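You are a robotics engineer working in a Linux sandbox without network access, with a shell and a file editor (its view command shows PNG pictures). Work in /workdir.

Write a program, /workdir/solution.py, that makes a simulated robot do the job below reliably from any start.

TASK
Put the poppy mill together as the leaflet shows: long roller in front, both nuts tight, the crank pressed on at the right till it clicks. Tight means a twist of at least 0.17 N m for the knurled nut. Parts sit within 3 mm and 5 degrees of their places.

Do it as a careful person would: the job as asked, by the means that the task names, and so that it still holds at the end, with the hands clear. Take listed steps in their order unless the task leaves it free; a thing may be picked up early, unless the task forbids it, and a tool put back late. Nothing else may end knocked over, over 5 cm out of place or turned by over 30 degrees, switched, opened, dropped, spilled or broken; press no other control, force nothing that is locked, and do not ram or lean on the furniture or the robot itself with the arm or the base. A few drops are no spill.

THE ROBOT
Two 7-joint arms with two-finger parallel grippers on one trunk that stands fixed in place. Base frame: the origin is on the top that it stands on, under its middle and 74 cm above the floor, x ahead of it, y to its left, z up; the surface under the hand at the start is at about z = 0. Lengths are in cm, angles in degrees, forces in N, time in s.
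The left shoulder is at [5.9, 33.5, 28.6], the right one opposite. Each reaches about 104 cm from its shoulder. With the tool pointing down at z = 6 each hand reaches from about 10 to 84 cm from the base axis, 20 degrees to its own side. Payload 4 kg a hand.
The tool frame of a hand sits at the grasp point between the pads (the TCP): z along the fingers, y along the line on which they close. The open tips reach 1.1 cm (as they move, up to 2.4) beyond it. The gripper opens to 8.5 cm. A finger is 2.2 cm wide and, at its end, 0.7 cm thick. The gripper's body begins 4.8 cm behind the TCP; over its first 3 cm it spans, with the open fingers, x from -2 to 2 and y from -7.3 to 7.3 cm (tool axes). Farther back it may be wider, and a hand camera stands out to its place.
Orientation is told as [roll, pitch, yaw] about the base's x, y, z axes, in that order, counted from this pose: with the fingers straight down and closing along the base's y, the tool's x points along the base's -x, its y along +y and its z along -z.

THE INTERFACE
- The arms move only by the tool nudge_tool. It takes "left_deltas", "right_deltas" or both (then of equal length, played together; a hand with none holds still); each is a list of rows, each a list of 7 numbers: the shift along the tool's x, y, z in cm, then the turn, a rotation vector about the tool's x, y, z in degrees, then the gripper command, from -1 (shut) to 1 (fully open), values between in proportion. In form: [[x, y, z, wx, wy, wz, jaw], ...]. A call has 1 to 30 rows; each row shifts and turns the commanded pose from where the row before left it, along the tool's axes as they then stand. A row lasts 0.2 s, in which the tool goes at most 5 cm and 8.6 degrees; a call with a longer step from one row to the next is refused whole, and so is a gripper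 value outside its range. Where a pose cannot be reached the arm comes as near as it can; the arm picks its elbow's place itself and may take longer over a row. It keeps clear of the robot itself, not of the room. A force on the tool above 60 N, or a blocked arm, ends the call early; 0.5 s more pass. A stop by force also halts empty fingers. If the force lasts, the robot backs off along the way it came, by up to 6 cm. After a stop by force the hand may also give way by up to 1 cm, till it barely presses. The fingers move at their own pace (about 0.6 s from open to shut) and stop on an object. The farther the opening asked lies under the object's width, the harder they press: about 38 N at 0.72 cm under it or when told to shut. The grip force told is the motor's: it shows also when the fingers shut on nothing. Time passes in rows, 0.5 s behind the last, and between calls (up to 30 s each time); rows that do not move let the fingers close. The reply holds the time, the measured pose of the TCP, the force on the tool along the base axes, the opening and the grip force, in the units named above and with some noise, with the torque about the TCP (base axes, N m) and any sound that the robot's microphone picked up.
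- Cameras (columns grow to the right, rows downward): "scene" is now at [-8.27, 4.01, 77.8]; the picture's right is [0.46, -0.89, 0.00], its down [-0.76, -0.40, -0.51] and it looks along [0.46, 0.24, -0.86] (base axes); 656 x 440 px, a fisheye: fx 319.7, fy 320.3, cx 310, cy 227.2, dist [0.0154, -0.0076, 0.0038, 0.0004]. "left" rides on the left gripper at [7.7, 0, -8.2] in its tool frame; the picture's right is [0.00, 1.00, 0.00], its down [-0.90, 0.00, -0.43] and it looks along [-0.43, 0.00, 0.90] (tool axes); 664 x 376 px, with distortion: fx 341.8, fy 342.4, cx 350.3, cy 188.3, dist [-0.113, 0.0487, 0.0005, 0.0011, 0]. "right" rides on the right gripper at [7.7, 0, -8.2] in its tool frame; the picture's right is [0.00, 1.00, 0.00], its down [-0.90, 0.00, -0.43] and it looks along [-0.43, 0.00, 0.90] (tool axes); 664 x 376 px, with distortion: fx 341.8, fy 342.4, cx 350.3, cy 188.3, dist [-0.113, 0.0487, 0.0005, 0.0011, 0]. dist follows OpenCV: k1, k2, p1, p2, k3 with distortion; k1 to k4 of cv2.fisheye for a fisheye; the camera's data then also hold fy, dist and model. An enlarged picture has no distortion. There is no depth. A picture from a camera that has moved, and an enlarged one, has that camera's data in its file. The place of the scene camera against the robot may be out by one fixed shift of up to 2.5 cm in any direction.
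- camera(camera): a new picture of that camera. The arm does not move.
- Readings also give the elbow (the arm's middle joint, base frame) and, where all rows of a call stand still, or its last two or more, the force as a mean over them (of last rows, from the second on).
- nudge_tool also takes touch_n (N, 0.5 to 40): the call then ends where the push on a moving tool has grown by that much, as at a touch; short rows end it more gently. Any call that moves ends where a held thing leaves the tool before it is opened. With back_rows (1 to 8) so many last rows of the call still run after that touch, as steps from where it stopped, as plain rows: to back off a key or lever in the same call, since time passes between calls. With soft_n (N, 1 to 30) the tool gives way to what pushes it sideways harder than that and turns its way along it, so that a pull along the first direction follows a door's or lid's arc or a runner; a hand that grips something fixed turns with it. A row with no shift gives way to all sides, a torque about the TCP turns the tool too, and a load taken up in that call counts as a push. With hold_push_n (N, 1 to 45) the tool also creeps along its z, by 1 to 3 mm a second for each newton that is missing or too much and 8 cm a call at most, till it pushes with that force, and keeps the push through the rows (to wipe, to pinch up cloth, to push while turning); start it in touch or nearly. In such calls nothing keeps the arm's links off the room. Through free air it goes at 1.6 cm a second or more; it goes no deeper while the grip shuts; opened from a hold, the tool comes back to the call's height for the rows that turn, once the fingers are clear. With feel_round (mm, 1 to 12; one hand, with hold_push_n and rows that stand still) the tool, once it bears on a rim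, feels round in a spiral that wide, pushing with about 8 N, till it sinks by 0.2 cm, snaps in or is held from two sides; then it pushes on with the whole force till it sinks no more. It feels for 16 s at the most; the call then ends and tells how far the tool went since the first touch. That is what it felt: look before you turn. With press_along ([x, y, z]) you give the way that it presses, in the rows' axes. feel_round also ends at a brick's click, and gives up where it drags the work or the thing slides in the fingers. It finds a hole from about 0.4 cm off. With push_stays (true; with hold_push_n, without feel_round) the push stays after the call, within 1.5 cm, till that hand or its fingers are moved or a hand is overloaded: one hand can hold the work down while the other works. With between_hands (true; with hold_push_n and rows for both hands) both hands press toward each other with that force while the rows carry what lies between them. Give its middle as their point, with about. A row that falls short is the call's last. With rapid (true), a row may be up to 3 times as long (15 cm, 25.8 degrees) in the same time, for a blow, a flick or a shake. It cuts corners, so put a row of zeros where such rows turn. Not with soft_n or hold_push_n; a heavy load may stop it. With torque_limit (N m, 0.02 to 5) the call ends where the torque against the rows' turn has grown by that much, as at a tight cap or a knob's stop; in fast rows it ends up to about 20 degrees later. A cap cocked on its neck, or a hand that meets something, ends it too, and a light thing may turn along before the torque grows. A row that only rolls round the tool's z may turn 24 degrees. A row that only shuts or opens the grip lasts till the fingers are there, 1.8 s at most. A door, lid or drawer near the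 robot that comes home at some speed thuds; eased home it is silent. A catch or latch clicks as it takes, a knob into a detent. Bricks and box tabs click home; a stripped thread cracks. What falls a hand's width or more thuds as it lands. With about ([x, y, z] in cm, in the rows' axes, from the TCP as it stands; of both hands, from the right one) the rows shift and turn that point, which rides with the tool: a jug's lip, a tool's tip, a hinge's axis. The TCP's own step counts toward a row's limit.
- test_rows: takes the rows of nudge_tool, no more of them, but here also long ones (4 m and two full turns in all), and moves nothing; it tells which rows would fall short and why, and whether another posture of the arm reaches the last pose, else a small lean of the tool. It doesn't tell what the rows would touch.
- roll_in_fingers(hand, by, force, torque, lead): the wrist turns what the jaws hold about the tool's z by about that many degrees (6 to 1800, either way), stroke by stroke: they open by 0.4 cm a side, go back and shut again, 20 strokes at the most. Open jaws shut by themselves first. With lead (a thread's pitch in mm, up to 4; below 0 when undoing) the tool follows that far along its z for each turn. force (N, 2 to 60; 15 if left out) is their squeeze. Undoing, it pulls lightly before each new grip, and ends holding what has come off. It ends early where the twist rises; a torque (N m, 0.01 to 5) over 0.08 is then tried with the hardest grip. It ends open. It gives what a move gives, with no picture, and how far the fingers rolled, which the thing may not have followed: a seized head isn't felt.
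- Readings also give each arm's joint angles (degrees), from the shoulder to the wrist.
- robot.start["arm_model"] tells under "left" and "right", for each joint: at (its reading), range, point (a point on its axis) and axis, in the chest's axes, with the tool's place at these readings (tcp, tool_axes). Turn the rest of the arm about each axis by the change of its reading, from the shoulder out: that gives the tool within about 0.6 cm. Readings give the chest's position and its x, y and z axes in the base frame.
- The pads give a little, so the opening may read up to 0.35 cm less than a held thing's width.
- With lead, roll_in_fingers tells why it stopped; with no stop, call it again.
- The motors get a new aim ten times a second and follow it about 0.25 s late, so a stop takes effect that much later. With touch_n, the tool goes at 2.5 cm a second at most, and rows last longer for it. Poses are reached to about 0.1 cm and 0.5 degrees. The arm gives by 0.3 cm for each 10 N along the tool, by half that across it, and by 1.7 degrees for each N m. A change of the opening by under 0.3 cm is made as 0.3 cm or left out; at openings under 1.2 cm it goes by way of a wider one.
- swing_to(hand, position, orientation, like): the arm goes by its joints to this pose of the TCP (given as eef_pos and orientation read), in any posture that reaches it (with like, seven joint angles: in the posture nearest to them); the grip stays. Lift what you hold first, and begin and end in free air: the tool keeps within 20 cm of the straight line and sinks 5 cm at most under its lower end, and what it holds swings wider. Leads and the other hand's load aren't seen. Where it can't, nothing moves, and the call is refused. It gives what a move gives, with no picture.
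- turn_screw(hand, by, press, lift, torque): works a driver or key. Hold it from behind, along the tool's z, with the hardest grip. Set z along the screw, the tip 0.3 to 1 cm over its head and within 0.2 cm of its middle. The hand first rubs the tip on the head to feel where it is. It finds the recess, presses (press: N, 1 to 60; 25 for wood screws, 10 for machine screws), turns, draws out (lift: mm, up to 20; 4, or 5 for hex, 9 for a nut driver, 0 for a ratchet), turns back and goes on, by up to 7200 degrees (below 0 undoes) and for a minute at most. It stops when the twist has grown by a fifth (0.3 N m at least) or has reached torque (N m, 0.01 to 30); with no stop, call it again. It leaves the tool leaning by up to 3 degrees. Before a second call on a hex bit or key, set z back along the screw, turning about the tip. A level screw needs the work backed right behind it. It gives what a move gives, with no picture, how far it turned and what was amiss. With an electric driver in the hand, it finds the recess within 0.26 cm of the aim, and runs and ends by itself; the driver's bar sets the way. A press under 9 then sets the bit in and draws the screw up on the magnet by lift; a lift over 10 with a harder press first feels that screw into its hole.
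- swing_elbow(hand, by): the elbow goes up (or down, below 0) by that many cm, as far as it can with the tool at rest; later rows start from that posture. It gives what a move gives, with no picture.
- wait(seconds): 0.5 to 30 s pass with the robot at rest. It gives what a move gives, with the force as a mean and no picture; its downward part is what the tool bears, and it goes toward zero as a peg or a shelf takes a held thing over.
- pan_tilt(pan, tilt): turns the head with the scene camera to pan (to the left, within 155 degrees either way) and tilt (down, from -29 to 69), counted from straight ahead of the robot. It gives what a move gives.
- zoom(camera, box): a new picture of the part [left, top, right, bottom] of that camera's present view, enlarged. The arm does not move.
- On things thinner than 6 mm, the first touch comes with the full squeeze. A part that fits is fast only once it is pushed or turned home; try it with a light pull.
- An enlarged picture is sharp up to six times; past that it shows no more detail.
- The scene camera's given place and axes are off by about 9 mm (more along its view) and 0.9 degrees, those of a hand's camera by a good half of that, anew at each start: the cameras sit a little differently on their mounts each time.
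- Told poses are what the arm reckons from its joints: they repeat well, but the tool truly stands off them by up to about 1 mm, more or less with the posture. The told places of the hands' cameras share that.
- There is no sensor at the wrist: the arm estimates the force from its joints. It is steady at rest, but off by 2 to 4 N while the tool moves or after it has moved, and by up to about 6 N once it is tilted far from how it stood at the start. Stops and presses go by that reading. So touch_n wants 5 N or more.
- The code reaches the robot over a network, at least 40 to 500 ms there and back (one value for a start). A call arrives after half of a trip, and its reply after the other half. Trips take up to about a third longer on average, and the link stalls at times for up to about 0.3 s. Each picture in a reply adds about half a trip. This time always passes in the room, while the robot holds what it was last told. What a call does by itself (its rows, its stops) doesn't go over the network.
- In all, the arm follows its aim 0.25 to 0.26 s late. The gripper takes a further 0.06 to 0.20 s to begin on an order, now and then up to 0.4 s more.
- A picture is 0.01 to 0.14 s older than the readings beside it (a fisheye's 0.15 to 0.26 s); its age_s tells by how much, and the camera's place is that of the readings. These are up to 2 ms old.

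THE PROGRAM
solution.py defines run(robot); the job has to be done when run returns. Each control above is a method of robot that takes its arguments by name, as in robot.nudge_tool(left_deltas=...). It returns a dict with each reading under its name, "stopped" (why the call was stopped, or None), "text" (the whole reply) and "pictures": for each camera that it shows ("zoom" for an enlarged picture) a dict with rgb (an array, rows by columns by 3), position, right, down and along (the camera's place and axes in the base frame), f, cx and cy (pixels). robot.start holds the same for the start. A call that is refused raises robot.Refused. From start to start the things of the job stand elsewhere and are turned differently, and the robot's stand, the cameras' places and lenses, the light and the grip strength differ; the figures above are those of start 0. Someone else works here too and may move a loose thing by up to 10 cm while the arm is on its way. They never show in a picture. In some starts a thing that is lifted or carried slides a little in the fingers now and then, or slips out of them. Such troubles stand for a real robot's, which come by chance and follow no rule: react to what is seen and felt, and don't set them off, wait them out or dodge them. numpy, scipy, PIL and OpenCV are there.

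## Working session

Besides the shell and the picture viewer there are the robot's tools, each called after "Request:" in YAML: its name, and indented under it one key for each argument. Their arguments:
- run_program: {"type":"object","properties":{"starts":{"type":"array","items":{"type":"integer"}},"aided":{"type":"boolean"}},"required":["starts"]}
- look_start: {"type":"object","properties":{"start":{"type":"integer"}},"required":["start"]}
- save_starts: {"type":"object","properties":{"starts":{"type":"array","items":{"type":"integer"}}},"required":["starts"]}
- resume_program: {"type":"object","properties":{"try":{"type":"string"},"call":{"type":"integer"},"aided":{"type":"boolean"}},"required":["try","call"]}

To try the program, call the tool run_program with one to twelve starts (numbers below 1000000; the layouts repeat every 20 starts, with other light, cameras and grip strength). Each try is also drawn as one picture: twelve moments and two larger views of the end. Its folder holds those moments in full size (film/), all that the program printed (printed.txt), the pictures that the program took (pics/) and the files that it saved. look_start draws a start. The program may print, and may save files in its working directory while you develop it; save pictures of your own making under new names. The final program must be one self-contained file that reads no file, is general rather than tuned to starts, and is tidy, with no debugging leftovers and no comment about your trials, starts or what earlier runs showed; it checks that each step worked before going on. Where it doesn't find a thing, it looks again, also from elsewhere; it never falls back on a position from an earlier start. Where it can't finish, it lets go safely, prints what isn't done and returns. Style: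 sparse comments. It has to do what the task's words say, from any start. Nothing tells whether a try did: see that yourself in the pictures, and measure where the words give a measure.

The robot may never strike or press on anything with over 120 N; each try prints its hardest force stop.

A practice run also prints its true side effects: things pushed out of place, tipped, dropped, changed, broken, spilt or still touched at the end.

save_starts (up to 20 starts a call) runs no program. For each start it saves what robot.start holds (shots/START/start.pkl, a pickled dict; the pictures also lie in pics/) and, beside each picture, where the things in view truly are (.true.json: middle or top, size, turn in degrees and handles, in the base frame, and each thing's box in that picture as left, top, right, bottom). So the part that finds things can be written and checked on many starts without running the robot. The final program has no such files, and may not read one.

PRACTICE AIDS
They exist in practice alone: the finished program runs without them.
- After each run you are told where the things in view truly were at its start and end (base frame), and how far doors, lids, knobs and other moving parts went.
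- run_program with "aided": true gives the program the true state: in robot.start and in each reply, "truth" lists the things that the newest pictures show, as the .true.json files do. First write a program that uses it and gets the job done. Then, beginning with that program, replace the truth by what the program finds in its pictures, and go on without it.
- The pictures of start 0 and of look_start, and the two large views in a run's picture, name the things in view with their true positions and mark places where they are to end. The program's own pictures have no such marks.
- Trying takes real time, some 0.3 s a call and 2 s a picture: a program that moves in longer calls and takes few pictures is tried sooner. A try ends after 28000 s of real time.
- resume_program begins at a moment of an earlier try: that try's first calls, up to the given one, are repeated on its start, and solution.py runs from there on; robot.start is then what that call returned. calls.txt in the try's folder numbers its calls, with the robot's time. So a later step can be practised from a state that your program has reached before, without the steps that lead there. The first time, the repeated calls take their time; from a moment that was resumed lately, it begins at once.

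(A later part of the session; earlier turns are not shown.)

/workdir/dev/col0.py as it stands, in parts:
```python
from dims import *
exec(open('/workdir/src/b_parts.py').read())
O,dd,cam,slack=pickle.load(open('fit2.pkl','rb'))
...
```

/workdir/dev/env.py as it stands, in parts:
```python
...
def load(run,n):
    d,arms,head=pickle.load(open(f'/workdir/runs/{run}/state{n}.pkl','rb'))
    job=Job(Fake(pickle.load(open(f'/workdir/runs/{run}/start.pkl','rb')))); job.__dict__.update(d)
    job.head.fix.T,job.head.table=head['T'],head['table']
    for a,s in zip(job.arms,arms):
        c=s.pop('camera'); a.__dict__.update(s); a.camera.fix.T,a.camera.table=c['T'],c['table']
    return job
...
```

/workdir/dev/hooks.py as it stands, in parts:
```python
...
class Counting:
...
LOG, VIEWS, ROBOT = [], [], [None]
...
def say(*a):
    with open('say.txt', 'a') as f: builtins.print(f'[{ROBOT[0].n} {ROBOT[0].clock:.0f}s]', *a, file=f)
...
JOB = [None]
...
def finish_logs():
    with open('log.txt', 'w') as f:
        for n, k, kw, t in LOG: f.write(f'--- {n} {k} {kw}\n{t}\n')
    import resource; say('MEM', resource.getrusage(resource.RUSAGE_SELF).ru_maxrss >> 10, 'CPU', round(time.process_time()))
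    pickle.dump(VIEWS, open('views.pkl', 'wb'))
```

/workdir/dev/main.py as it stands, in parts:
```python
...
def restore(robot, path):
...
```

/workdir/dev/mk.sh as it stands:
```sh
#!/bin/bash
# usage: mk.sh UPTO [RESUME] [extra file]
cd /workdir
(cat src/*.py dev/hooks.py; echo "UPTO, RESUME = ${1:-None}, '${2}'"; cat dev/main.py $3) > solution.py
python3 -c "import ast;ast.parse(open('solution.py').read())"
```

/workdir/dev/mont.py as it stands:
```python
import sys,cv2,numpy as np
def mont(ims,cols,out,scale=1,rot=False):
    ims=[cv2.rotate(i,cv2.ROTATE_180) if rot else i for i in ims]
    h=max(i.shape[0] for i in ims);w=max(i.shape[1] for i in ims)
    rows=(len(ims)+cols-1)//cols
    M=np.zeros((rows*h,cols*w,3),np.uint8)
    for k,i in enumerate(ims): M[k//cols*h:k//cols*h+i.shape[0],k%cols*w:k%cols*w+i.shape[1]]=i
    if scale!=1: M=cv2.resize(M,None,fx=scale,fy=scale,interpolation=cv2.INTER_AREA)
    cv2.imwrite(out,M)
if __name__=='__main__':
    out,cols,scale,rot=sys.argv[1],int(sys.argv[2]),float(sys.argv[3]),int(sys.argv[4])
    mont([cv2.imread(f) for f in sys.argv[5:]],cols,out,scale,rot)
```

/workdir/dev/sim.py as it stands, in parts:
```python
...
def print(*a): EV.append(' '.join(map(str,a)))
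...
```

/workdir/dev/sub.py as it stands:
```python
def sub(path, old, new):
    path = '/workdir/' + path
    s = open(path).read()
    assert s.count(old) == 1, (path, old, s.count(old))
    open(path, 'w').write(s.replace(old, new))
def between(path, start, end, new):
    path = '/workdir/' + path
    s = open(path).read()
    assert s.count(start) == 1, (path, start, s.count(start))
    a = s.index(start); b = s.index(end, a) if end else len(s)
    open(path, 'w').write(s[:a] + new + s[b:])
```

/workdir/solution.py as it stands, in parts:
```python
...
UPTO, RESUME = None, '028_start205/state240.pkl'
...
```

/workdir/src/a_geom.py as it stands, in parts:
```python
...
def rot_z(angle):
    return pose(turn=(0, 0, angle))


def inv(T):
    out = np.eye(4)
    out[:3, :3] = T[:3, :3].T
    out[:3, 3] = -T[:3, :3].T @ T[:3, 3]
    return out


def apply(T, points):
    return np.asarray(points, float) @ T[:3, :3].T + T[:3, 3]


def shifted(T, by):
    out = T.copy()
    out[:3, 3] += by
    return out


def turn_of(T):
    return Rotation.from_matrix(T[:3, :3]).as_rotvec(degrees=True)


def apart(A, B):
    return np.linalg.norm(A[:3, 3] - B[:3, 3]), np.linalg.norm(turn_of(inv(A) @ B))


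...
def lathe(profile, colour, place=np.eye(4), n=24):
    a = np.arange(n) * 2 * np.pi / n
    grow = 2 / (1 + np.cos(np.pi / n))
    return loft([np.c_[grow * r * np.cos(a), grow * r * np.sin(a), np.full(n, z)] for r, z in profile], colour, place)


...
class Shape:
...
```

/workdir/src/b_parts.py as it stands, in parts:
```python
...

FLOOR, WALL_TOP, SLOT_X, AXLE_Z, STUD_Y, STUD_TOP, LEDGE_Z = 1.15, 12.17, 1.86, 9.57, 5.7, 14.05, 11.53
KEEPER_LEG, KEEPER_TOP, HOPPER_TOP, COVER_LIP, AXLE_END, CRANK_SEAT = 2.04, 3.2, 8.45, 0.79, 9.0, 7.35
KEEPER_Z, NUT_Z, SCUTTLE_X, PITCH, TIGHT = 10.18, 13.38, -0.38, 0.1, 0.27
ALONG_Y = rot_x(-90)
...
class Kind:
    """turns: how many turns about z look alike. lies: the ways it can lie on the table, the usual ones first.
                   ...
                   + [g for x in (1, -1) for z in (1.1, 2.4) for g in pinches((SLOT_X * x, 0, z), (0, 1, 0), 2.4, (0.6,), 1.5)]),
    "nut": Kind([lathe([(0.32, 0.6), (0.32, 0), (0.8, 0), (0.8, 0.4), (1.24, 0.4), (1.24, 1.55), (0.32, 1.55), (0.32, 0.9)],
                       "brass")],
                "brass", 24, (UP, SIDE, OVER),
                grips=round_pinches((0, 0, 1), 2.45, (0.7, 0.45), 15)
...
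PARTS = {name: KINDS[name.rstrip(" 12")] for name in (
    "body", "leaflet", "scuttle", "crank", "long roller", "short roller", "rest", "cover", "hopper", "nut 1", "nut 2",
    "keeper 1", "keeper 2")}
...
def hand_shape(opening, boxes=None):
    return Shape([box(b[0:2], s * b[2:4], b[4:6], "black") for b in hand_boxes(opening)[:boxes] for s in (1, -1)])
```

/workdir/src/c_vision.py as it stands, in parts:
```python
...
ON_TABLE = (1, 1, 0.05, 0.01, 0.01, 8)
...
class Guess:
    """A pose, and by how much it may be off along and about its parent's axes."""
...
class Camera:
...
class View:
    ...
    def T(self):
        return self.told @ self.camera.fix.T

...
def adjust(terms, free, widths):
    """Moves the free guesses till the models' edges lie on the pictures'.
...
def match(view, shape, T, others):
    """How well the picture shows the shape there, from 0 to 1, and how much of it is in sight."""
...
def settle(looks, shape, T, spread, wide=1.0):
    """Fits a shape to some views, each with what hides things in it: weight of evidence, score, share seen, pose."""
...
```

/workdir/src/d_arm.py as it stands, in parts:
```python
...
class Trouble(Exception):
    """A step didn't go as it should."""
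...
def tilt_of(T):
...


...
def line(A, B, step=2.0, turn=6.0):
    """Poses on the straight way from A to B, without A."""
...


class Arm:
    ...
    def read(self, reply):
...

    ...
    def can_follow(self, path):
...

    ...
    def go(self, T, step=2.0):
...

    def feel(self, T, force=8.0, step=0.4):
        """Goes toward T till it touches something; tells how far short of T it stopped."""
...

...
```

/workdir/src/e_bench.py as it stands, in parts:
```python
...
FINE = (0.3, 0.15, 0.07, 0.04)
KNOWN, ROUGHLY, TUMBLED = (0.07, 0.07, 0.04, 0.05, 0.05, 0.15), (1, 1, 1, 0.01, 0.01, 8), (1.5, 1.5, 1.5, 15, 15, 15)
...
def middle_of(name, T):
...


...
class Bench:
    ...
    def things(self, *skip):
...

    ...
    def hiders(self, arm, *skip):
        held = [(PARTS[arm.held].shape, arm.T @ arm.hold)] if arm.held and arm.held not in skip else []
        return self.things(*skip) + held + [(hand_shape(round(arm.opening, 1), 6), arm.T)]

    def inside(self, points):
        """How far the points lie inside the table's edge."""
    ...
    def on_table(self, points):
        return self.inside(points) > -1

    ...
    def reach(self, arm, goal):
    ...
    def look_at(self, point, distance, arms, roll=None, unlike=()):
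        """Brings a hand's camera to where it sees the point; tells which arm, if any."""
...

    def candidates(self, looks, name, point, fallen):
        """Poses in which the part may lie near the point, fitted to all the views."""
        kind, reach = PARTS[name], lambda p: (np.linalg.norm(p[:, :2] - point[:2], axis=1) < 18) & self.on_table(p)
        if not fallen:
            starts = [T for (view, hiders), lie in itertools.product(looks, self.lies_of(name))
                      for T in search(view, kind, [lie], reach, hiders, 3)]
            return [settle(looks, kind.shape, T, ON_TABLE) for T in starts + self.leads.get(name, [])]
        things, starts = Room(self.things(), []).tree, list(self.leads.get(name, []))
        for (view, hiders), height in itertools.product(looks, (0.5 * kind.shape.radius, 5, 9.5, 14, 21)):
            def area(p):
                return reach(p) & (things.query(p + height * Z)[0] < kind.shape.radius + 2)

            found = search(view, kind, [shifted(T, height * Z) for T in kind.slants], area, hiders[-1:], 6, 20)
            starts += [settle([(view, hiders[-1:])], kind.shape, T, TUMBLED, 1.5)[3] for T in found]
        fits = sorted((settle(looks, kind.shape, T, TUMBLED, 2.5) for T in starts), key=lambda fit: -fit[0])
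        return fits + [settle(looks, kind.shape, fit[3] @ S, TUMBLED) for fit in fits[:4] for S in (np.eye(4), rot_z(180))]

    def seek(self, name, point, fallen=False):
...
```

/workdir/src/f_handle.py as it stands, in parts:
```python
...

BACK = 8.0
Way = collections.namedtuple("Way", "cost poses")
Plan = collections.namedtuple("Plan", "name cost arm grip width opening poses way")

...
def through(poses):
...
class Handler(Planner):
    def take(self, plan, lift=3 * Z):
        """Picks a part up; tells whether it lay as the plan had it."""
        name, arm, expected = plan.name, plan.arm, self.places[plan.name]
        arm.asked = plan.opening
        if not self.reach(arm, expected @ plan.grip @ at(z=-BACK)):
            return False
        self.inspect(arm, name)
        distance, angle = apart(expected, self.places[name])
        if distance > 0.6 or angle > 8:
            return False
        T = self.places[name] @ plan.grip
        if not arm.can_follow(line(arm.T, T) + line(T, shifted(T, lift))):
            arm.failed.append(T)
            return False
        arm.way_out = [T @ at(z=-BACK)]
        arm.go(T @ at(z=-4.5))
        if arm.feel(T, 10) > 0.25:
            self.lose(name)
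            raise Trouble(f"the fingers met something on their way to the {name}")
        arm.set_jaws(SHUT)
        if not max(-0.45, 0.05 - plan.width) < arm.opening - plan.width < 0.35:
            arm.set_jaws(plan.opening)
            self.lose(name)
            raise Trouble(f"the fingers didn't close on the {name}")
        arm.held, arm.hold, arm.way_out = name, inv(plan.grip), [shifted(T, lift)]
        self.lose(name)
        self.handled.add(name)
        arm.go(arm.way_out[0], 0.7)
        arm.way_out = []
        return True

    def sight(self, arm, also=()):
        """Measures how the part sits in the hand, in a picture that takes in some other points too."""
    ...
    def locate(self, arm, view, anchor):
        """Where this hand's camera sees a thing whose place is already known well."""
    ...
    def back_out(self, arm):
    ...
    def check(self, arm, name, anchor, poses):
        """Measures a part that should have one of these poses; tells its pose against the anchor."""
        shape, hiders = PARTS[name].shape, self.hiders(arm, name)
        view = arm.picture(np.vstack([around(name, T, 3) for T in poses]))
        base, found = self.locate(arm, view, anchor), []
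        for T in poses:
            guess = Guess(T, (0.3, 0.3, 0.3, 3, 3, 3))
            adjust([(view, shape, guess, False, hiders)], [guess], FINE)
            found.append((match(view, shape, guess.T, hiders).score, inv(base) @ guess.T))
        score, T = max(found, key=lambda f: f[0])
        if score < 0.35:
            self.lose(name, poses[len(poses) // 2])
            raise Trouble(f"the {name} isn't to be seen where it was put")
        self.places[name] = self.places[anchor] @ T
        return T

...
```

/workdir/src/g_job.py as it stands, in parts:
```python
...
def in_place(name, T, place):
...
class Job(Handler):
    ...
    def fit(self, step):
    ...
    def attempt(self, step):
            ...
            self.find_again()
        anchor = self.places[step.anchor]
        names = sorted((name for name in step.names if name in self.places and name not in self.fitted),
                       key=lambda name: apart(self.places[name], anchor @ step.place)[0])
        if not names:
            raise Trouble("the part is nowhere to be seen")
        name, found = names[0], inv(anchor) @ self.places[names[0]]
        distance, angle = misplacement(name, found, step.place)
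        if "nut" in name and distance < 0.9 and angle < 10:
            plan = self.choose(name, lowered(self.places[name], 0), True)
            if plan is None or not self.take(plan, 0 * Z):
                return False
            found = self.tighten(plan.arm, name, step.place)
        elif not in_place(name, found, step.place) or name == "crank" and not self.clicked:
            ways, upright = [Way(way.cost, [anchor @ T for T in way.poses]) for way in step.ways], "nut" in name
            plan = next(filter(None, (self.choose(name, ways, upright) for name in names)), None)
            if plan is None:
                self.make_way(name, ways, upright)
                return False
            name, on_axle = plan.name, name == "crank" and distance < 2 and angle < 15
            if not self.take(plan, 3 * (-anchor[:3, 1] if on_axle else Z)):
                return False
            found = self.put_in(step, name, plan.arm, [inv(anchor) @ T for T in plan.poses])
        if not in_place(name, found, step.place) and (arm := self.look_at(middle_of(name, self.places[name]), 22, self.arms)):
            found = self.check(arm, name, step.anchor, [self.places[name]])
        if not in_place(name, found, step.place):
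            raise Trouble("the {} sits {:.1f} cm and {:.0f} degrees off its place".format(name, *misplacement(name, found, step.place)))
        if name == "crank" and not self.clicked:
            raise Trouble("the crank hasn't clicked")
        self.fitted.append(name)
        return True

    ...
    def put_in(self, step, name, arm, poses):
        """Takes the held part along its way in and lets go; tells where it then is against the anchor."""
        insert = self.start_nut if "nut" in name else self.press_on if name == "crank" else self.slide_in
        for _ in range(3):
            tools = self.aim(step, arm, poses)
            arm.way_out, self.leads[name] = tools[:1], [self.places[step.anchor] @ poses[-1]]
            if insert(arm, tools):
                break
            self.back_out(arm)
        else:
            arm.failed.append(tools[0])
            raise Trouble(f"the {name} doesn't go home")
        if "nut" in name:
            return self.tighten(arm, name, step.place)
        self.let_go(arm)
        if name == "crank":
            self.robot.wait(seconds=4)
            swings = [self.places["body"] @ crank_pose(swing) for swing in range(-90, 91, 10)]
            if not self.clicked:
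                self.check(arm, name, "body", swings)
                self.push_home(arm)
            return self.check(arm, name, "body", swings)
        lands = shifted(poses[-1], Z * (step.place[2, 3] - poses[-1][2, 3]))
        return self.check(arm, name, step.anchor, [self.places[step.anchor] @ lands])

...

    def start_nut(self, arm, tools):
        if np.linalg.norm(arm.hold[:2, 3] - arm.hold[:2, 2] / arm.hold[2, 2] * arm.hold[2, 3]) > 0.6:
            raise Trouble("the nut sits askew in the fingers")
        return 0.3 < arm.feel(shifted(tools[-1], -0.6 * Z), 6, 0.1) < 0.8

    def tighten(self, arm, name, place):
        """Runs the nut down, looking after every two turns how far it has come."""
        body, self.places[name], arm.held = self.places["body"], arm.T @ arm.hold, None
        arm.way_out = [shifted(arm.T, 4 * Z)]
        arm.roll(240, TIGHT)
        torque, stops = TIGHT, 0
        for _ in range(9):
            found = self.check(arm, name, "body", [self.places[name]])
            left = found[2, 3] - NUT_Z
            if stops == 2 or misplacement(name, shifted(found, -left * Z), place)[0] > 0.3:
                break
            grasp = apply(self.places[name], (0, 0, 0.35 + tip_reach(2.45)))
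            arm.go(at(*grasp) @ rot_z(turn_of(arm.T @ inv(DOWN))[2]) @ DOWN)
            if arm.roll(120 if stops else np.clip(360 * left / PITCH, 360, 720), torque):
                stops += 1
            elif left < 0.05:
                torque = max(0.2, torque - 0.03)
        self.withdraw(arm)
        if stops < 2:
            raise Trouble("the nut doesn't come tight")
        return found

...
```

View /tmp/v.png

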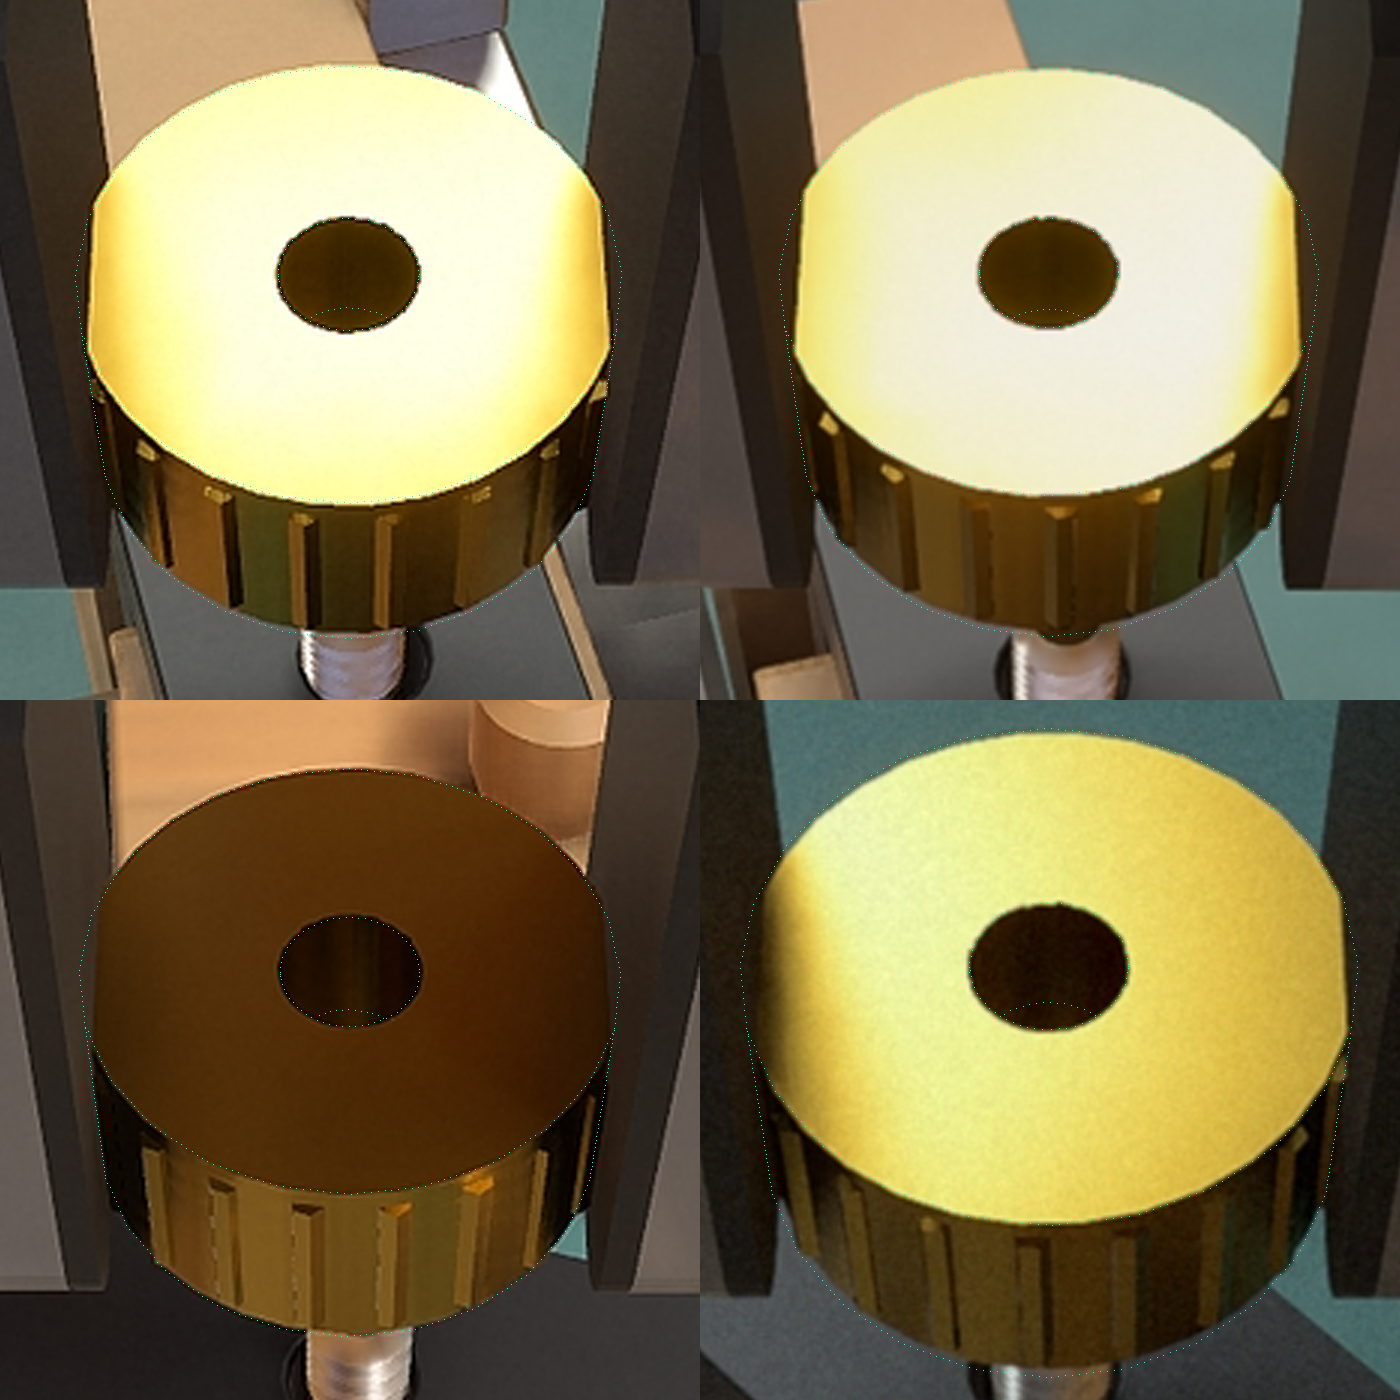

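```bash
cd /workdir; cat > dev/n2.py <<'EOF'
exec(open('/workdir/dev/env.py').read())
def mk(d):
    cam=Camera(d['side'],[.5]*6); cam.fix.T=d['fix']; cam.table=d['table']; T=d['told']
    v=View(dict(rgb=cv2.imdecode(d['rgb'],1),f=d['f'],cx=d['centre'][0],cy=d['centre'][1],position=T[:3,3],right=T[:3,0],down=T[:3,1],along=T[:3,2]),cam,d['tool']); v.d=d; return v
E=[(r,k,n,mk(d)) for r,k,n,d in pickle.load(open('/tmp/nuts.pkl','rb'))]
S=[e for e in E if e[1]=='sight' and tilt_of(e[3].tool)<5]
C=[e for e in E if e[1]=='check'][::3]
def nut(R=1.24,H=1.55,z0=.4,r=.32,bore=True):
    return Shape([lathe([(r,.6),(r,0),(.8,0),(.8,z0),(R,z0),(R,H),(r,H),(r,.9 if bore else .61)],'brass')])
def test(sh,less):
    out=[]
    for run,k,n,v in S:
        g=Guess(v.d['hold'],(.3,.06,.3,1,5,1)); h=[(hand_shape(round(v.d['opening']-less,1),6),v.tool)]
        adjust([(v,sh,g,True,h)],[g],FINE); out.append([*(g.T-v.d['hold'])[:3,3],*turn_of(g.T@inv(v.d['hold']))[:2],match(v,sh,v.tool@g.T,h).score])
    out=np.array(out); return np.median(out,0),out.std(0)
def testc(sh):
    out=[]
    for run,k,n,v in C:
        P=v.d['places']; B=P['body']; name=min((q for q in P if 'nut' in q),key=lambda q:apart(P[q],v.tool)[0])
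        h=[(hand_shape(round(v.d['opening'],1),6),v.tool)]
        g=Guess(P[name],(.3,.3,.3,3,3,3)); adjust([(v,sh,g,False,h)],[g],FINE)
        b=Guess(B,KNOWN); adjust([(v,PARTS['body'].shape,b,False,h+[(PARTS[q].shape,T) for q,T in P.items() if q!='body'])],[b],FINE[1:])
        L=inv(b.T)@g.T; off=L[:3,3]*[1,1,0]-[0,np.sign(L[1,3])*STUD_Y,0]
        R=(inv(v.tool)@b.T)[:3,:3]; out.append([*(R@off)[:2],*np.degrees(R@(L[:3,2]-Z))[:2],match(v,sh,g.T,h).score])
    out=np.array(out); return np.median(out,0),np.median(np.abs(out-np.median(out,0)),0)*1.5
EOF
cat > /tmp/t.py <<'EOF'
exec(open('/workdir/dev/n2.py').read())
np.set_printoptions(precision=3)
for less in (0,.2,.3,.4): print(less,*test(nut(),less))
for kw in (dict(),dict(R=1.23),dict(R=1.22),dict(z0=.43),dict(r=.31),dict(r=.33),dict(bore=False)): print(kw,*test(nut(**kw),.3),'|',*testc(nut(**kw)))
EOF
export OMP_NUM_THREADS=1 OPENBLAS_NUM_THREADS=1; python3 /tmp/t.py
```

```text
0 [-0.083  0.008  0.108 -0.03  -1.426  0.655] [0.064 0.007 0.074 0.21  0.336 0.052]
0.2 [-0.034  0.004  0.065  0.03  -1.128  0.748] [0.059 0.004 0.072 0.215 0.325 0.05 ]
0.3 [-0.04   0.004  0.068 -0.003 -1.173  0.755] [0.058 0.003 0.072 0.2   0.308 0.05 ]
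0.4 [-0.048  0.004  0.071  0.001 -1.167  0.759] [0.058 0.003 0.072 0.189 0.306 0.051]
{} [-0.04   0.004  0.068 -0.003 -1.173  0.755] [0.058 0.003 0.072 0.2   0.308 0.05 ] | [ 0.019 -0.009  0.994  0.121  0.79 ] [0.021 0.022 0.231 0.527 0.051]
{'R': 1.23} [ 0.002  0.004  0.008  0.006 -1.351  0.758] [0.057 0.003 0.072 0.205 0.314 0.054] | [ 0.063 -0.009  1.135  0.073  0.788] [0.022 0.024 0.227 0.587 0.05 ]
{'R': 1.22} [ 0.042  0.004 -0.045 -0.01  -1.539  0.744] [0.057 0.004 0.073 0.204 0.323 0.054] | [ 0.11  -0.009  1.29   0.078  0.787] [0.024 0.023 0.22  0.563 0.051]
{'z0': 0.43} [ 0.009  0.004  0.023 -0.001 -0.674  0.771] [0.058 0.003 0.072 0.199 0.324 0.053] | [ 0.057 -0.008  0.606  0.076  0.8  ] [0.023 0.023 0.165 0.518 0.06 ]
{'r': 0.31} [-0.037  0.004  0.063  0.002 -1.205  0.701] [0.058 0.003 0.072 0.2   0.319 0.046] | [ 0.022 -0.008  1.036  0.086  0.779] [0.022 0.023 0.197 0.551 0.053]
{'r': 0.33} [-0.043  0.004  0.072 -0.002 -1.155  0.767] [0.058 0.003 0.072 0.199 0.317 0.057] | [ 0.016 -0.007  0.976  0.087  0.788] [0.02  0.021 0.271 0.582 0.059]
{'bore': False} [-0.047  0.004  0.068  0.    -1.361  0.776] [0.059 0.003 0.072 0.202 0.293 0.05 ] | [ 0.015 -0.008  1.1    0.131  0.803] [0.02  0.021 0.194 0.563 0.053]
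```

```bash
cd /workdir; cat > /tmp/t.py <<'EOF'
exec(open('/workdir/dev/n2.py').read())
np.set_printoptions(precision=3)
for kw in (dict(R=1.25,H=1.6,z0=.5,r=.33),dict(R=1.25,H=1.6,z0=.5,r=.33,bore=False),dict(R=1.255,H=1.6,z0=.5,r=.33,bore=False),dict(R=1.26,H=1.6,z0=.51,r=.33,bore=False),dict(R=1.25,H=1.6,z0=.48,r=.33,bore=False)): print(kw,*test(nut(**kw),.3),'|',*testc(nut(**kw)))
EOF
export OMP_NUM_THREADS=1 OPENBLAS_NUM_THREADS=1; python3 /tmp/t.py; grep -h "feel short" runs/02[68]_start*/say.txt | grep "short 0.[3-9]" | sed 's/.*short//' | cut -c1-45 | head -50
```

```text
{'R': 1.25, 'H': 1.6, 'z0': 0.5, 'r': 0.33} [ 0.006  0.003  0.097  0.021 -0.096  0.785] [0.058 0.003 0.073 0.192 0.314 0.056] | [ 0.043 -0.006  0.168  0.1    0.801] [0.024 0.022 0.249 0.531 0.067]
{'R': 1.25, 'H': 1.6, 'z0': 0.5, 'r': 0.33, 'bore': False} [-0.006  0.004  0.101  0.017 -0.337  0.8  ] [0.058 0.003 0.073 0.193 0.285 0.055] | [ 0.033 -0.008  0.323  0.11   0.81 ] [0.021 0.022 0.184 0.52  0.072]
{'R': 1.255, 'H': 1.6, 'z0': 0.5, 'r': 0.33, 'bore': False} [-0.023  0.004  0.127  0.002 -0.246  0.806] [0.058 0.003 0.073 0.191 0.287 0.058] | [ 0.01  -0.007  0.247  0.117  0.813] [0.024 0.022 0.172 0.527 0.067]
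{'R': 1.26, 'H': 1.6, 'z0': 0.51, 'r': 0.33, 'bore': False} [-0.027  0.004  0.137  0.021  0.014  0.798] [0.058 0.003 0.073 0.187 0.285 0.058] | [-0.    -0.005  0.037  0.084  0.806] [0.021 0.023 0.18  0.574 0.069]
{'R': 1.25, 'H': 1.6, 'z0': 0.48, 'r': 0.33, 'bore': False} [-0.038  0.004  0.133  0.019 -0.628  0.806] [0.058 0.003 0.072 0.195 0.287 0.058] | [ 0.007 -0.007  0.551  0.094  0.821] [0.023 0.022 0.205 0.544 0.052]
 0.65 err [-0.01  0.05 -0.65  0.35  0.08 -0.2
 0.62 err [ 0.05  0.05 -0.61  0.3   0.15  0.2
 0.47 err [-0.47  0.02  0.03 -0.08 -0.18 -0.1
 0.65 err [-0.04 -0.   -0.65 -0.06 -0.29  0.1
 0.64 err [-0.07  0.02 -0.64 -0.21 -0.21  0.2
 0.42 err [-0.23  0.01 -0.35  0.37 -0.05 -0. 
 0.97 err [-0.48  0.05 -0.84  0.01 -0.02 -0.0
 0.57 err [-0.04 -0.05 -0.58 -0.01  0.57  0.1
 0.72 err [ 0.11  0.02 -0.72 -0.12  0.25 -0.0
 0.52 err [-0.07  0.01 -0.52 -0.14 -0.1   0.0
 0.67 err [-0.2   0.03 -0.64  0.12  0.23  0. 
 0.59 err [ 0.01 -0.04 -0.59  0.04  0.08 -0.0
 0.58 err [ 0.03 -0.03 -0.58 -0.   -0.01 -0.1
 0.36 err [-0.18 -0.01 -0.31  0.13 -0.1  -0.2
 0.76 err [ 0.01  0.01 -0.76  0.08 -0.19 -0.0
 0.61 err [-0.05 -0.04 -0.61 -0.1  -0.09  0.1
 0.65 err [ 0.06 -0.1  -0.65 -0.21  0.16 -0.0
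 0.61 err [-0.08 -0.04 -0.6   0.04 -0.15  0.1
 0.65 err [-0.01  0.   -0.65 -0.08 -0.2   0.1
 0.35 err [ 0.36 -0.05 -0.01  0.04  0.19 -0.1
 0.62 err [-0.01  0.05 -0.62 -0.22 -0.04  0.0
 0.62 err [-0.05  0.09 -0.61  0.29  0.16  0.1
 0.43 err [ 0.36 -0.02 -0.23 -0.01  0.13  0.1
 0.62 err [ 0.02  0.08 -0.62 -0.2   0.05 -0.0
 0.67 err [ 0.08  0.1  -0.66  0.09  0.11 -0.1
 0.45 err [ 0.45  0.03 -0.03 -0.25  0.22  0.0
 0.86 err [ 0.04 -0.11 -0.87 -0.23  0.13 -0.1
 0.48 err [-0.01  0.03 -0.49  0.01 -0.03  0.0
 0.75 err [ 0.    0.07 -0.75  0.3  -0.11 -0.2
 0.58 err [ 0.07  0.03 -0.58 -0.03  0.1   0.0
 0.44 err [ 0.    0.13 -0.43 -0.07  0.06  0.1
 0.64 err [-0.06  0.03 -0.64  0.04 -0.1   0.3
 0.68 err [ 0.01 -0.07 -0.68  0.08  0.24 -0.3
 0.42 err [ 0.12  0.   -0.42  0.25  0.1  -0.0
 0.73 err [-0.06  0.06 -0.75  0.43  0.38  0.0
 0.65 err [ 0.01  0.06 -0.65 -0.04 -0.02  0.1
 0.38 err [ 0.37  0.15 -0.03  0.13 -0.06 -0.0
 0.67 err [ 0.67 -0.03  0.   -0.14  0.43 -0.1
 0.64 err [ 0.05 -0.08 -0.64  0.12 -0.25 -0.0
 0.61 err [ 0.04 -0.03 -0.61 -0.02 -0.06  0.2
 0.36 err [-0.36 -0.04  0.03  0.17  0.    0.0
 0.64 err [-0.08 -0.05 -0.63  0.28  0.16 -0.1
 0.64 err [-0.08 -0.03 -0.64 -0.01 -0.12 -0.1
 0.3 err [ 0.3  -0.11 -0.05  0.03  0.41 -0.2 
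 0.68 err [ 0.05  0.03 -0.68 -0.38  0.07  0.0
```

```bash
cd /workdir; cat > dev/x4.py <<'EOF'
def run(robot):
    ROBOT[0] = robot = Counting(robot, 257)
    now = robot.start
    job = JOB[0] = restore(robot, '/workdir/runs/' + RESUME)
    for a in job.arms: a.read(now)
    arm = job.arms[1]; arm.asked = 0
    T0 = arm.T.copy(); rng = np.random.default_rng(0)
    try:
        for k in range(6):
            T = shifted(T0, [*rng.normal(0, 1, 2), 2.5 + rng.random()]) @ rot_z(rng.normal(0, 20))
            out = []
            for j in range(4):
                arm.go(T); out.append((inv(T) @ arm.T)[:3, 3])
            for j in range(3):
                T = shifted(T, -0.4 * Z); arm.feel(T, 6, 0.1); out.append((inv(T) @ arm.T)[:3, 3])
            builtins.print(*out)
    finally: finish_logs()
EOF
dev/mk.sh None 028_start205/state240.pkl dev/x4.py
```

```text
(no output)
```

Request:
resume_program:
  try: "028_start205"
  call: 257

```text
start 205: the program ran to its end; ended at 651 s after 42 calls; force stops 0; side effects: w mill nut0 is still touched; picture: runs/030_start205/film.png
truly, at the start (base frame, cm): meal scuttle middle [17.1, 17.6, 2.5], turned -153.0 degrees; long roller middle [17.1, -21.4, 2.8], turned -24.0 degrees; short roller middle [11.1, -17.2, 2.8], turned -24.0 degrees; axle keeper middle [17.2, 4.8, 1.6], turned -118.0 degrees; axle keeper middle [45.9, 31.7, 1.6], turned -124.0 degrees; seed hopper middle [51.8, 0.3, 4.3], turned -151.0 degrees; hopper cover middle [36.4, -27.4, 1.8], turned 109.0 degrees; knurled nut middle [32.4, 21.0, 0.8], turned 55.0 degrees; knurled nut middle [37.7, 20.4, 0.8], turned -114.0 degrees; mill crank middle [22.8, -36.4, 1.1], turned 0.0 degrees; roller rest middle [14.5, -18.7, 1.6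], turned -114.0 degrees
truly, at the end (base frame, cm): meal scuttle middle [33.3, -4.9, 3.7], turned -90.0 degrees; long roller middle [33.0, -6.3, 9.6], turned 0.0 degrees; short roller middle [36.7, -4.9, 9.6], turned -180.0 degrees; axle keeper middle [34.8, 0.8, 11.8], turned -90.0 degrees; axle keeper middle [34.8, -10.7, 11.8], turned -90.0 degrees; seed hopper middle [51.8, 0.3, 4.3], turned -151.0 degrees; hopper cover middle [36.4, -27.4, 1.8], turned 109.0 degrees; knurled nut middle [34.7, -9.3, 18.0], turned 17.0 degrees; knurled nut middle [34.8, 0.7, 14.2], turned -141.0 degrees; mill crank middle [22.8, -36.4, 1.1], turned 0.0 degrees; roller rest middle [14.4, -18.6, 1.6], turned -114.0 degrees; leaflet middle [60.7, -35.0, 13.3], turned -90.0 degrees
[ 0.06 -0.    0.02] [-0.06 -0.04  0.07] [ 0.06 -0.01 -0.05] [-0.02 -0.04  0.  ] [ 0.03  0.1  -0.03] [-0.07 -0.05  0.07] [-0.04 -0.04 -0.03]
[ 0.09  0.05 -0.01] [-0.05 -0.04 -0.03] [-0.04 -0.04 -0.01] [0.05 0.04 0.14] [-0.    0.01 -0.03] [-0.02  0.04 -0.02] [-0.01 -0.03 -0.02]
[0.02 0.01 0.04] [ 0.05  0.01 -0.04] [ 0.01 -0.   -0.  ] [-0.05 -0.03  0.04] [-0.01  0.01 -0.04] [0.05 0.07 0.08] [-0.01 -0.02 -0.09]
[-0.01  0.01  0.03] [-0.01  0.01  0.04] [ 0.01 -0.08 -0.03] [ 0.01  0.02 -0.02] [ 0.03 -0.01 -0.03] [ 0.02 -0.    0.04] [-0.03  0.    0.01]
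[ 0.03 -0.01  0.04] [-0.05 -0.01 -0.06] [-0.01  0.02  0.03] [-0.03  0.03  0.04] [ 0.05  0.01 -0.03] [ 0.01 -0.05  0.  ] [-0.    0.   -0.02]
[ 0.04 -0.01  0.05] [-0.06 -0.02 -0.04] [ 0.06 -0.    0.01] [ 0.06 -0.    0.02] [-0.06  0.02 -0.08] [-0.02  0.03  0.06] [-0.04 -0.02 -0.02]
```

```bash
cd /workdir; cat > /tmp/e.py <<'EOF'
exec(open('/workdir/dev/sub.py').read())
sub('src/b_parts.py', '''    "nut": Kind([lathe([(0.32, 0.6), (0.32, 0), (0.8, 0), (0.8, 0.4), (1.24, 0.4), (1.24, 1.55), (0.32, 1.55), (0.32, 0.9)],
                       "brass")],
''', '''    "nut": Kind([lathe([(0.33, 0.6), (0.33, 0), (0.8, 0), (0.8, 0.505), (1.255, 0.505), (1.255, 1.6), (0.33, 1.6), (0.33, 0.61)],
                       "brass")],
''')
sub('src/e_bench.py', '''        held = [(PARTS[arm.held].shape, arm.T @ arm.hold)] if arm.held and arm.held not in skip else []
        return self.things(*skip) + held + [(hand_shape(round(arm.opening, 1), 6), arm.T)]
''', '''        held = [(PARTS[arm.held].shape, arm.T @ arm.hold)] if arm.held and arm.held not in skip else []
        between_pads = max(arm.opening - 0.25, 0) if arm.held else arm.opening
        return self.things(*skip) + held + [(hand_shape(round(between_pads, 1), 6), arm.T)]
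''')
sub('src/e_bench.py', "return self.inside(points) > -1", "return self.inside(points) > 0.5")
sub('src/e_bench.py', '''    def candidates(self, looks''', '''    def is_known(self, name, T):
        """Whether a like part is known to be in this very place."""
        return any(min(apart(T, P)[0], np.linalg.norm(middle_of(name, T) - middle_of(other, P))) < 1.5
                   for other, P in self.places.items() if PARTS[other].colour == PARTS[name].colour)

    def candidates(self, looks''')
sub('src/e_bench.py', '''        fits = sorted((settle(looks, kind.shape, T, TUMBLED, 2.5) for T in starts), key=lambda fit: -fit[0])
        return fits + [settle(looks, kind.shape, fit[3] @ S, TUMBLED) for fit in fits[:4] for S in (np.eye(4), rot_z(180))]
''', '''        fits = sorted(fitted(starts, TUMBLED, 2.5), key=lambda fit: -fit[0])
        return fits + fitted([fit[3] @ S for fit in fits[:4] for S in (np.eye(4), rot_z(180))], TUMBLED)
''')
sub('src/e_bench.py', '''            return [settle(looks, kind.shape, T, ON_TABLE) for T in starts + self.leads.get(name, [])]
''', '''            return fitted(starts + self.leads.get(name, []), ON_TABLE)
''')
sub('src/e_bench.py', '''        kind, reach = PARTS[name], lambda p: (np.linalg.norm(p[:, :2] - point[:2], axis=1) < 18) & self.on_table(p)
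''', '''        def reach(p):
            return (np.linalg.norm(p[:, :2] - point[:2], axis=1) < 18) & self.on_table(p)

        def fitted(poses, *leeway):
            fits = (settle(looks, kind.shape, T, *leeway) for T in poses)
            return [fit for fit in fits if not self.is_known(name, fit[3])]

        kind = PARTS[name]
''')
between('src/f_handle.py', '''        base, found = self.locate(arm, view, anchor), []''', '''        if score < 0.35:''', '''        base, found = self.locate(arm, view, anchor), []
        for T, (spread, widths, bonus) in itertools.product(poses, ((LOOSE, FINE, 0), (SEATED, FINE[1:], 0.06))):
            guess = Guess(base @ inv(self.places[anchor]) @ T, spread)
            adjust([(view, shape, guess, False, hiders)], [guess], widths)
            found.append((match(view, shape, guess.T, hiders).score + bonus, inv(base) @ guess.T))
        score, T = max(found, key=lambda f: f[0])
''')
sub('src/f_handle.py', '''BACK = 8.0
''', '''BACK = 8.0
LOOSE, SEATED = (0.3, 0.3, 0.3, 3, 3, 3), (0.1, 0.1, 0.02, 0.1, 0.1, 1)
''')
sub('src/g_job.py', "self.look_at(middle_of(name, self.places[name]), 22, self.arms)", "self.look_at(middle_of(name, self.places[name]), 27, self.arms)")
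EOF
python3 /tmp/e.py; grep -h "CHECK" runs/02[68]_start*/say.txt | grep -v nut | sed 's/.*CHECK//' | sort | cut -c1-80
```

```text
 cover [   0.     -0.01    7.65   -0.62   -0.9  -179.88]
 cover [   0.01   -0.02    7.72    0.46   -0.42 -179.86]
 cover [   0.09   -0.01    7.74    0.03   -1.03 -179.85]
 cover [  -0.06    0.04    7.71   -0.3     0.14 -179.85]
 cover [  -0.06    0.05    7.65   -0.21   -0.84 -179.72]
 cover [  0.01   0.03   7.65   0.25   0.29 179.48]
 cover [  0.08  -0.1    7.78  -0.44   0.99 179.69]
 cover [ 0.01  0.01  7.84  0.26  0.38 -0.12]
 cover [ 0.03  0.04  7.75  0.14  0.12 -0.07]
 cover [-0.01  0.07  7.71 -0.3  -0.01 -0.43]
 cover [-0.04 -0.08  7.78  0.15 -0.1  -0.12]
 crank [ -1.78  -7.37   9.57  69.48  68.53 -68.8 ]
 crank [ -1.81  -7.31   9.59  69.37  69.43 -71.07]
 crank [ -1.84  -7.34   9.6   68.46  69.99 -69.87]
 crank [ -1.85  -7.3    9.57  47.82  94.25 -95.29]
 crank [ -1.85  -7.4    9.62  70.22  68.5  -68.71]
 crank [ -1.86  -7.28   9.49  69.11  68.93 -69.61]
 crank [ -1.86  -7.31   9.5   71.59  65.65 -65.73]
 crank [ -1.86  -7.36   9.61  68.14  70.86 -71.  ]
 crank [ -1.87  -7.26   9.47  69.53  68.58 -69.61]
 crank [ -1.88  -7.32   9.54  69.11  69.18 -69.18]
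 crank [ -1.9   -7.39   9.55  68.03  74.54 -69.78]
 crank [ -1.91  -7.39   9.49  47.43  94.1  -95.51]
 crank [ -1.93  -7.66   9.61  67.74  72.81 -69.12]
 crank [ -1.94  -7.44   9.46  73.06  67.03 -64.45]
 hopper [   0.05   -0.04   11.58   -0.19   -0.06 -179.98]
 hopper [  -0.05   -0.02   11.6    -0.28   -0.   -179.9 ]
 hopper [  0.03   0.06  11.59  -0.03   0.02 179.85]
 hopper [ -0.03   0.07  11.61   0.11   0.12 179.98]
 hopper [ -0.03  -0.02  11.6    0.44  -0.2  179.97]
 hopper [ 0.06  0.03 11.55  0.13  0.11  0.16]
 hopper [ 0.08  0.1  11.6  -0.02 -0.01 -0.02]
 hopper [-0.   -0.02 11.61  0.08  0.4  -0.24]
 hopper [-0.   -0.07 11.57  0.24  0.06 -0.04]
 hopper [-0.01 -0.07 11.61  0.18  0.01 -0.02]
 hopper [-0.03  0.01 11.56 -0.03  0.32  0.45]
 keeper 1 [   0.03    5.72   10.24    1.54    0.44 -179.98]
 keeper 1 [   0.07   -5.73   10.2     0.67    0.57 -179.98]
 keeper 1 [   0.11    5.72   10.2     1.11   -0.32 -179.7 ]
 keeper 1 [   0.11   -5.64   10.22    1.93    0.35 -179.87]
 keeper 1 [  0.01   5.74  10.2   -0.82   0.08 179.94]
 keeper 1 [  0.08  -5.62  10.27  -1.7    0.11 179.99]
 keeper 1 [ -0.02   5.75  10.2   -0.72   0.17 179.97]
 keeper 1 [ 0.01  5.64 10.25  0.04 -0.92  0.19]
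 keeper 1 [ 0.06  5.79 10.22 -0.09 -0.48  0.21]
 keeper 1 [ 0.08  5.65 10.26 -0.05 -0.74 -0.26]
 keeper 1 [ 0.08 -5.72 10.23  0.02 -0.61 -0.18]
 keeper 1 [ 0.12  5.63 10.21  0.24 -0.56 -0.05]
 keeper 1 [ 0.12 -5.74 10.22 -0.36 -0.54  0.04]
 keeper 2 [   0.06    5.75   10.24    1.6     0.22 -179.94]
 keeper 2 [   0.13   -5.62   10.28    1.86    0.25 -179.98]
 keeper 2 [  0.07  -5.62  10.23  -0.98   0.13 179.96]
 keeper 2 [  0.07  -5.62  10.28  -2.07   0.08 179.75]
 keeper 2 [  0.09   5.74  10.19  -1.65   0.29 179.94]
 keeper 2 [ 0.06 -5.7  10.27  0.12 -0.76  0.14]
 keeper 2 [ 0.08 -5.74 10.24 -0.09 -0.62 -0.29]
 keeper 2 [ 0.09 -5.74 10.24 -0.09 -0.75  0.33]
 keeper 2 [ 0.09 -5.76 10.21 -0.21 -0.52  0.11]
 keeper 2 [ 0.11  5.73 10.21 -0.34 -0.48 -0.17]
 keeper 2 [-0.   -5.79 10.22 -0.39 -1.03  0.18]
 keeper 2 [-0.06  5.69 10.18  0.34  0.56  0.42]
 keeper 2 [-0.08  5.62 10.26  0.04  0.63  0.37]
 long roller [ -1.8   -0.02   9.61   0.46 -15.02   0.27]
 long roller [ -1.81   0.04   9.6    0.36 -15.03   0.08]
 long roller [ -1.9   -0.04   9.58   0.27 -14.06   0.12]
 long roller [-1.79 -0.09  9.62 -0.38  0.1   0.21]
 long roller [-1.83  0.03  9.59 -0.49 -1.07  0.88]
 long roller [-1.83 -0.01  9.6  -0.34  0.28 -0.33]
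 long roller [-1.83 -0.07  9.65  0.53  0.42 -0.13]
 long roller [-1.86 -0.01  9.59  0.35 -0.11 -0.12]
 long roller [-1.9   0.05  9.56 -0.02  0.19 -0.42]
 long roller [-1.9  -0.13  9.57 -0.38 -0.63  0.87]
 long roller [-1.91 -0.02  9.58 -0.31 -0.2   0.09]
 long roller [-1.92  0.05  9.52  0.12 -0.04 -0.17]
 long roller [-1.92 -0.03  9.57 -0.4  -0.23  0.12]
 scuttle [-0.4   0.12  1.29  0.34 -0.16 -0.09]
 scuttle [-0.41 -0.05  1.31 -1.31 -0.07  0.74]
 scuttle [-0.41 -0.12  1.23 -0.64 -0.33 -0.07]
 scuttle [-0.43 -0.13  1.23  0.73  0.54 -0.03]
 scuttle [-0.44  0.09  1.29  0.46  0.27 -0.13]
 scuttle [-0.44  0.15  1.28  0.24  0.04 -0.14]
 scuttle [-0.44 -0.02  1.26  0.8  -0.5  -0.21]
 scuttle [-0.44 -0.19  1.26 -0.02 -0.1  -0.15]
 scuttle [-0.45  0.04  1.28 -0.23  0.44 -0.5 ]
 scuttle [-0.45 -0.11  1.24 -0.05  0.87  0.2 ]
 scuttle [-0.45 -0.12  1.25  0.13  0.51  0.02]
 scuttle [-0.46  0.02  1.24  0.06  0.62 -0.22]
 scuttle [-0.46  0.03  1.41 -2.92  0.91  0.6 ]
 scuttle [-0.46 -0.03  1.25  0.22  0.84  0.19]
 short roller [   1.81    0.02    9.55  -46.62   -1.07 -173.69]
 short roller [   1.84   -0.06    9.61  -69.04   -0.63 -166.14]
 short roller [   1.91   -0.11    9.58  -46.47   -0.73 -173.77]
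 short roller [   1.94   -0.08    9.59  -23.42   -1.47 -178.31]
 short roller [   2.     -0.03    9.6   -68.41   -4.71 -165.42]
 short roller [  1.92  -0.04   9.56  23.37  -0.64 178.33]
 short roller [  1.99   0.13   9.59  68.64  -0.08 166.33]
 short roller [ 1.82  0.05  9.58 -0.54 30.15  0.07]
 short roller [ 1.83 -0.06  9.56 -0.31 29.96  0.02]
 short roller [ 1.85 -0.06  9.58  0.35 30.22 -0.21]
 short roller [ 1.9  -0.02  9.56 -0.59 30.01  0.23]
 short roller [ 1.9  -0.05  9.6  -0.74 30.2  -0.23]
 short roller [ 1.92 -0.02  9.54 -0.27 -0.1   0.04]
```

```bash
cd /workdir; cat > /tmp/e.py <<'EOF'
exec(open('/workdir/dev/sub.py').read())
between('src/f_handle.py', '''        for T, (spread, widths, bonus) in''', '''        score, T = max(found''', '''        for T in poses:
            guess = Guess(T, (0.3, 0.3, 0.3, 3, 3, 3))
            adjust([(view, shape, guess, False, hiders)], [guess], FINE)
            found.append((match(view, shape, guess.T, hiders).score, inv(base) @ guess.T))
''')
sub('src/f_handle.py', '''LOOSE, SEATED = (0.3, 0.3, 0.3, 3, 3, 3), (0.1, 0.1, 0.02, 0.1, 0.1, 1)
''', '')
sub('src/b_parts.py', '= 1.15, 12.17, 1.86, 9.57, 5.7, 14.05, 11.53', '= 1.2, 12.17, 1.86, 9.57, 5.7, 14.05, 11.55')
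sub('src/b_parts.py', '= 10.18, 13.38, -0.38,', '= 10.2, 13.4, -0.38,')

sub('src/f_handle.py', '''    def take(self, plan, lift=3 * Z):
        """Picks a part up; tells whether it lay as the plan had it."""
''', '''    def lifts(self, name):
        """The shifts that bring a part clear of where it lies."""
        body = self.places["body"]
        x, y, z = apply(inv(body), self.places[name][:3, 3])
        if name == "scuttle" and -14 < x < 1 and abs(y) < 2 and z < FLOOR + 1:
            return [0.6 * Z, 0.6 * Z - (x + 15) * body[:3, 0]]
        if name == "crank" and np.hypot(x + SLOT_X, z - AXLE_Z) < 1 and -AXLE_END < y < 0:
            return [-3 * body[:3, 1]]
        return [3 * Z]

    def take(self, plan, lift=True):
        """Picks a part up; tells whether it lay as the plan had it."""
''')
sub('src/f_handle.py', '''        if not arm.can_follow(line(arm.T, T) + line(T, shifted(T, lift))):
''', '''        lifted = [shifted(T, by) for by in self.lifts(name) if lift]
        if not arm.can_follow(through([arm.T, T] + lifted)):
''')
sub('src/f_handle.py', '''name, inv(plan.grip), [shifted(T, lift)]
''', '''name, inv(plan.grip), lifted[::-1]
''')
sub('src/f_handle.py', '''        arm.go(arm.way_out[0], 0.7)
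        arm.way_out = []
        return True
''', '''        self.back_out(arm)
        return True
''')
sub('src/g_job.py', "self.take(plan, 0 * Z)", "self.take(plan, lift=False)")
sub('src/g_job.py', '''            name, on_axle = plan.name, name == "crank" and distance < 2 and angle < 15
            if not self.take(plan, 3 * (-anchor[:3, 1] if on_axle else Z)):
                return False
''', '''            if not self.take(plan):
                return False
            name = plan.name
''')
sub('src/g_job.py', "distance < 0.9 and angle < 10", "distance < 0.9 and angle < 6")
between('src/g_job.py', '''    def start_nut(self''', '''    def tighten(''', '''    def start_nut(self, arm, tools):
        """Sets the nut on the stud's end; tells whether it sits there squarely."""
        if np.linalg.norm(arm.hold[:2, 3]) > 0.4 or tilt_of(arm.hold) > 4.5:
            raise Trouble("the nut sits askew in the fingers")
        aimed, short = tools[-1] @ arm.hold, arm.feel(shifted(tools[-1], -0.6 * Z), 6, 0.1)
        self.sight(arm)
        off, angle = misplacement("nut", arm.T @ arm.hold, shifted(aimed, (short - 0.6) * Z))
        return 0.3 < short < 0.9 and off < 0.17 and angle < 3

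''')
sub('src/g_job.py', '''            if stops == 2 or misplacement(name, shifted(found, -left * Z), place)[0] > 0.3:
''', '''            if stops == 2 or not in_place(name, shifted(found, -left * Z), place):
''')
EOF
python3 /tmp/e.py
cat >> dev/main.py <<'EOF'
_mis = misplacement
def misplacement(name, T, place):
    r = _mis(name, T, place)
    if name == 'nut': say('  NUT SET', (inv(place) @ T)[:3, 3], np.round(r, 2))
    return r
EOF
grep -n "take(" dev/*.py | head; sed -n '/def tighten/,/return found/p' src/g_job.py
```

```text
dev/sim.py:22:    def take(s,plan,lift=3*Z):
dev/sim.py:23:        name=plan.name; plan.arm._w=plan.width; r=Job.take(s,plan,lift)
    def tighten(self, arm, name, place):
        """Runs the nut down, looking after every two turns how far it has come."""
        body, self.places[name], arm.held = self.places["body"], arm.T @ arm.hold, None
        arm.way_out = [shifted(arm.T, 4 * Z)]
        arm.roll(240, TIGHT)
        torque, stops = TIGHT, 0
        for _ in range(9):
            found = self.check(arm, name, "body", [self.places[name]])
            left = found[2, 3] - NUT_Z
            if stops == 2 or not in_place(name, shifted(found, -left * Z), place):
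                break
            grasp = apply(self.places[name], (0, 0, 0.35 + tip_reach(2.45)))
            arm.go(at(*grasp) @ rot_z(turn_of(arm.T @ inv(DOWN))[2]) @ DOWN)
            if arm.roll(120 if stops else np.clip(360 * left / PITCH, 360, 720), torque):
                stops += 1
            elif left < 0.05:
                torque = max(0.2, torque - 0.03)
        self.withdraw(arm)
        if stops < 2:
            raise Trouble("the nut doesn't come tight")
        return found
```

```bash
cd /workdir; sed -i 's/def take(s,plan,lift=3\*Z)/def take(s,plan,lift=True)/' dev/sim.py; dev/mk.sh 7 028_start205/state240.pkl
```

```text
(no output)
```

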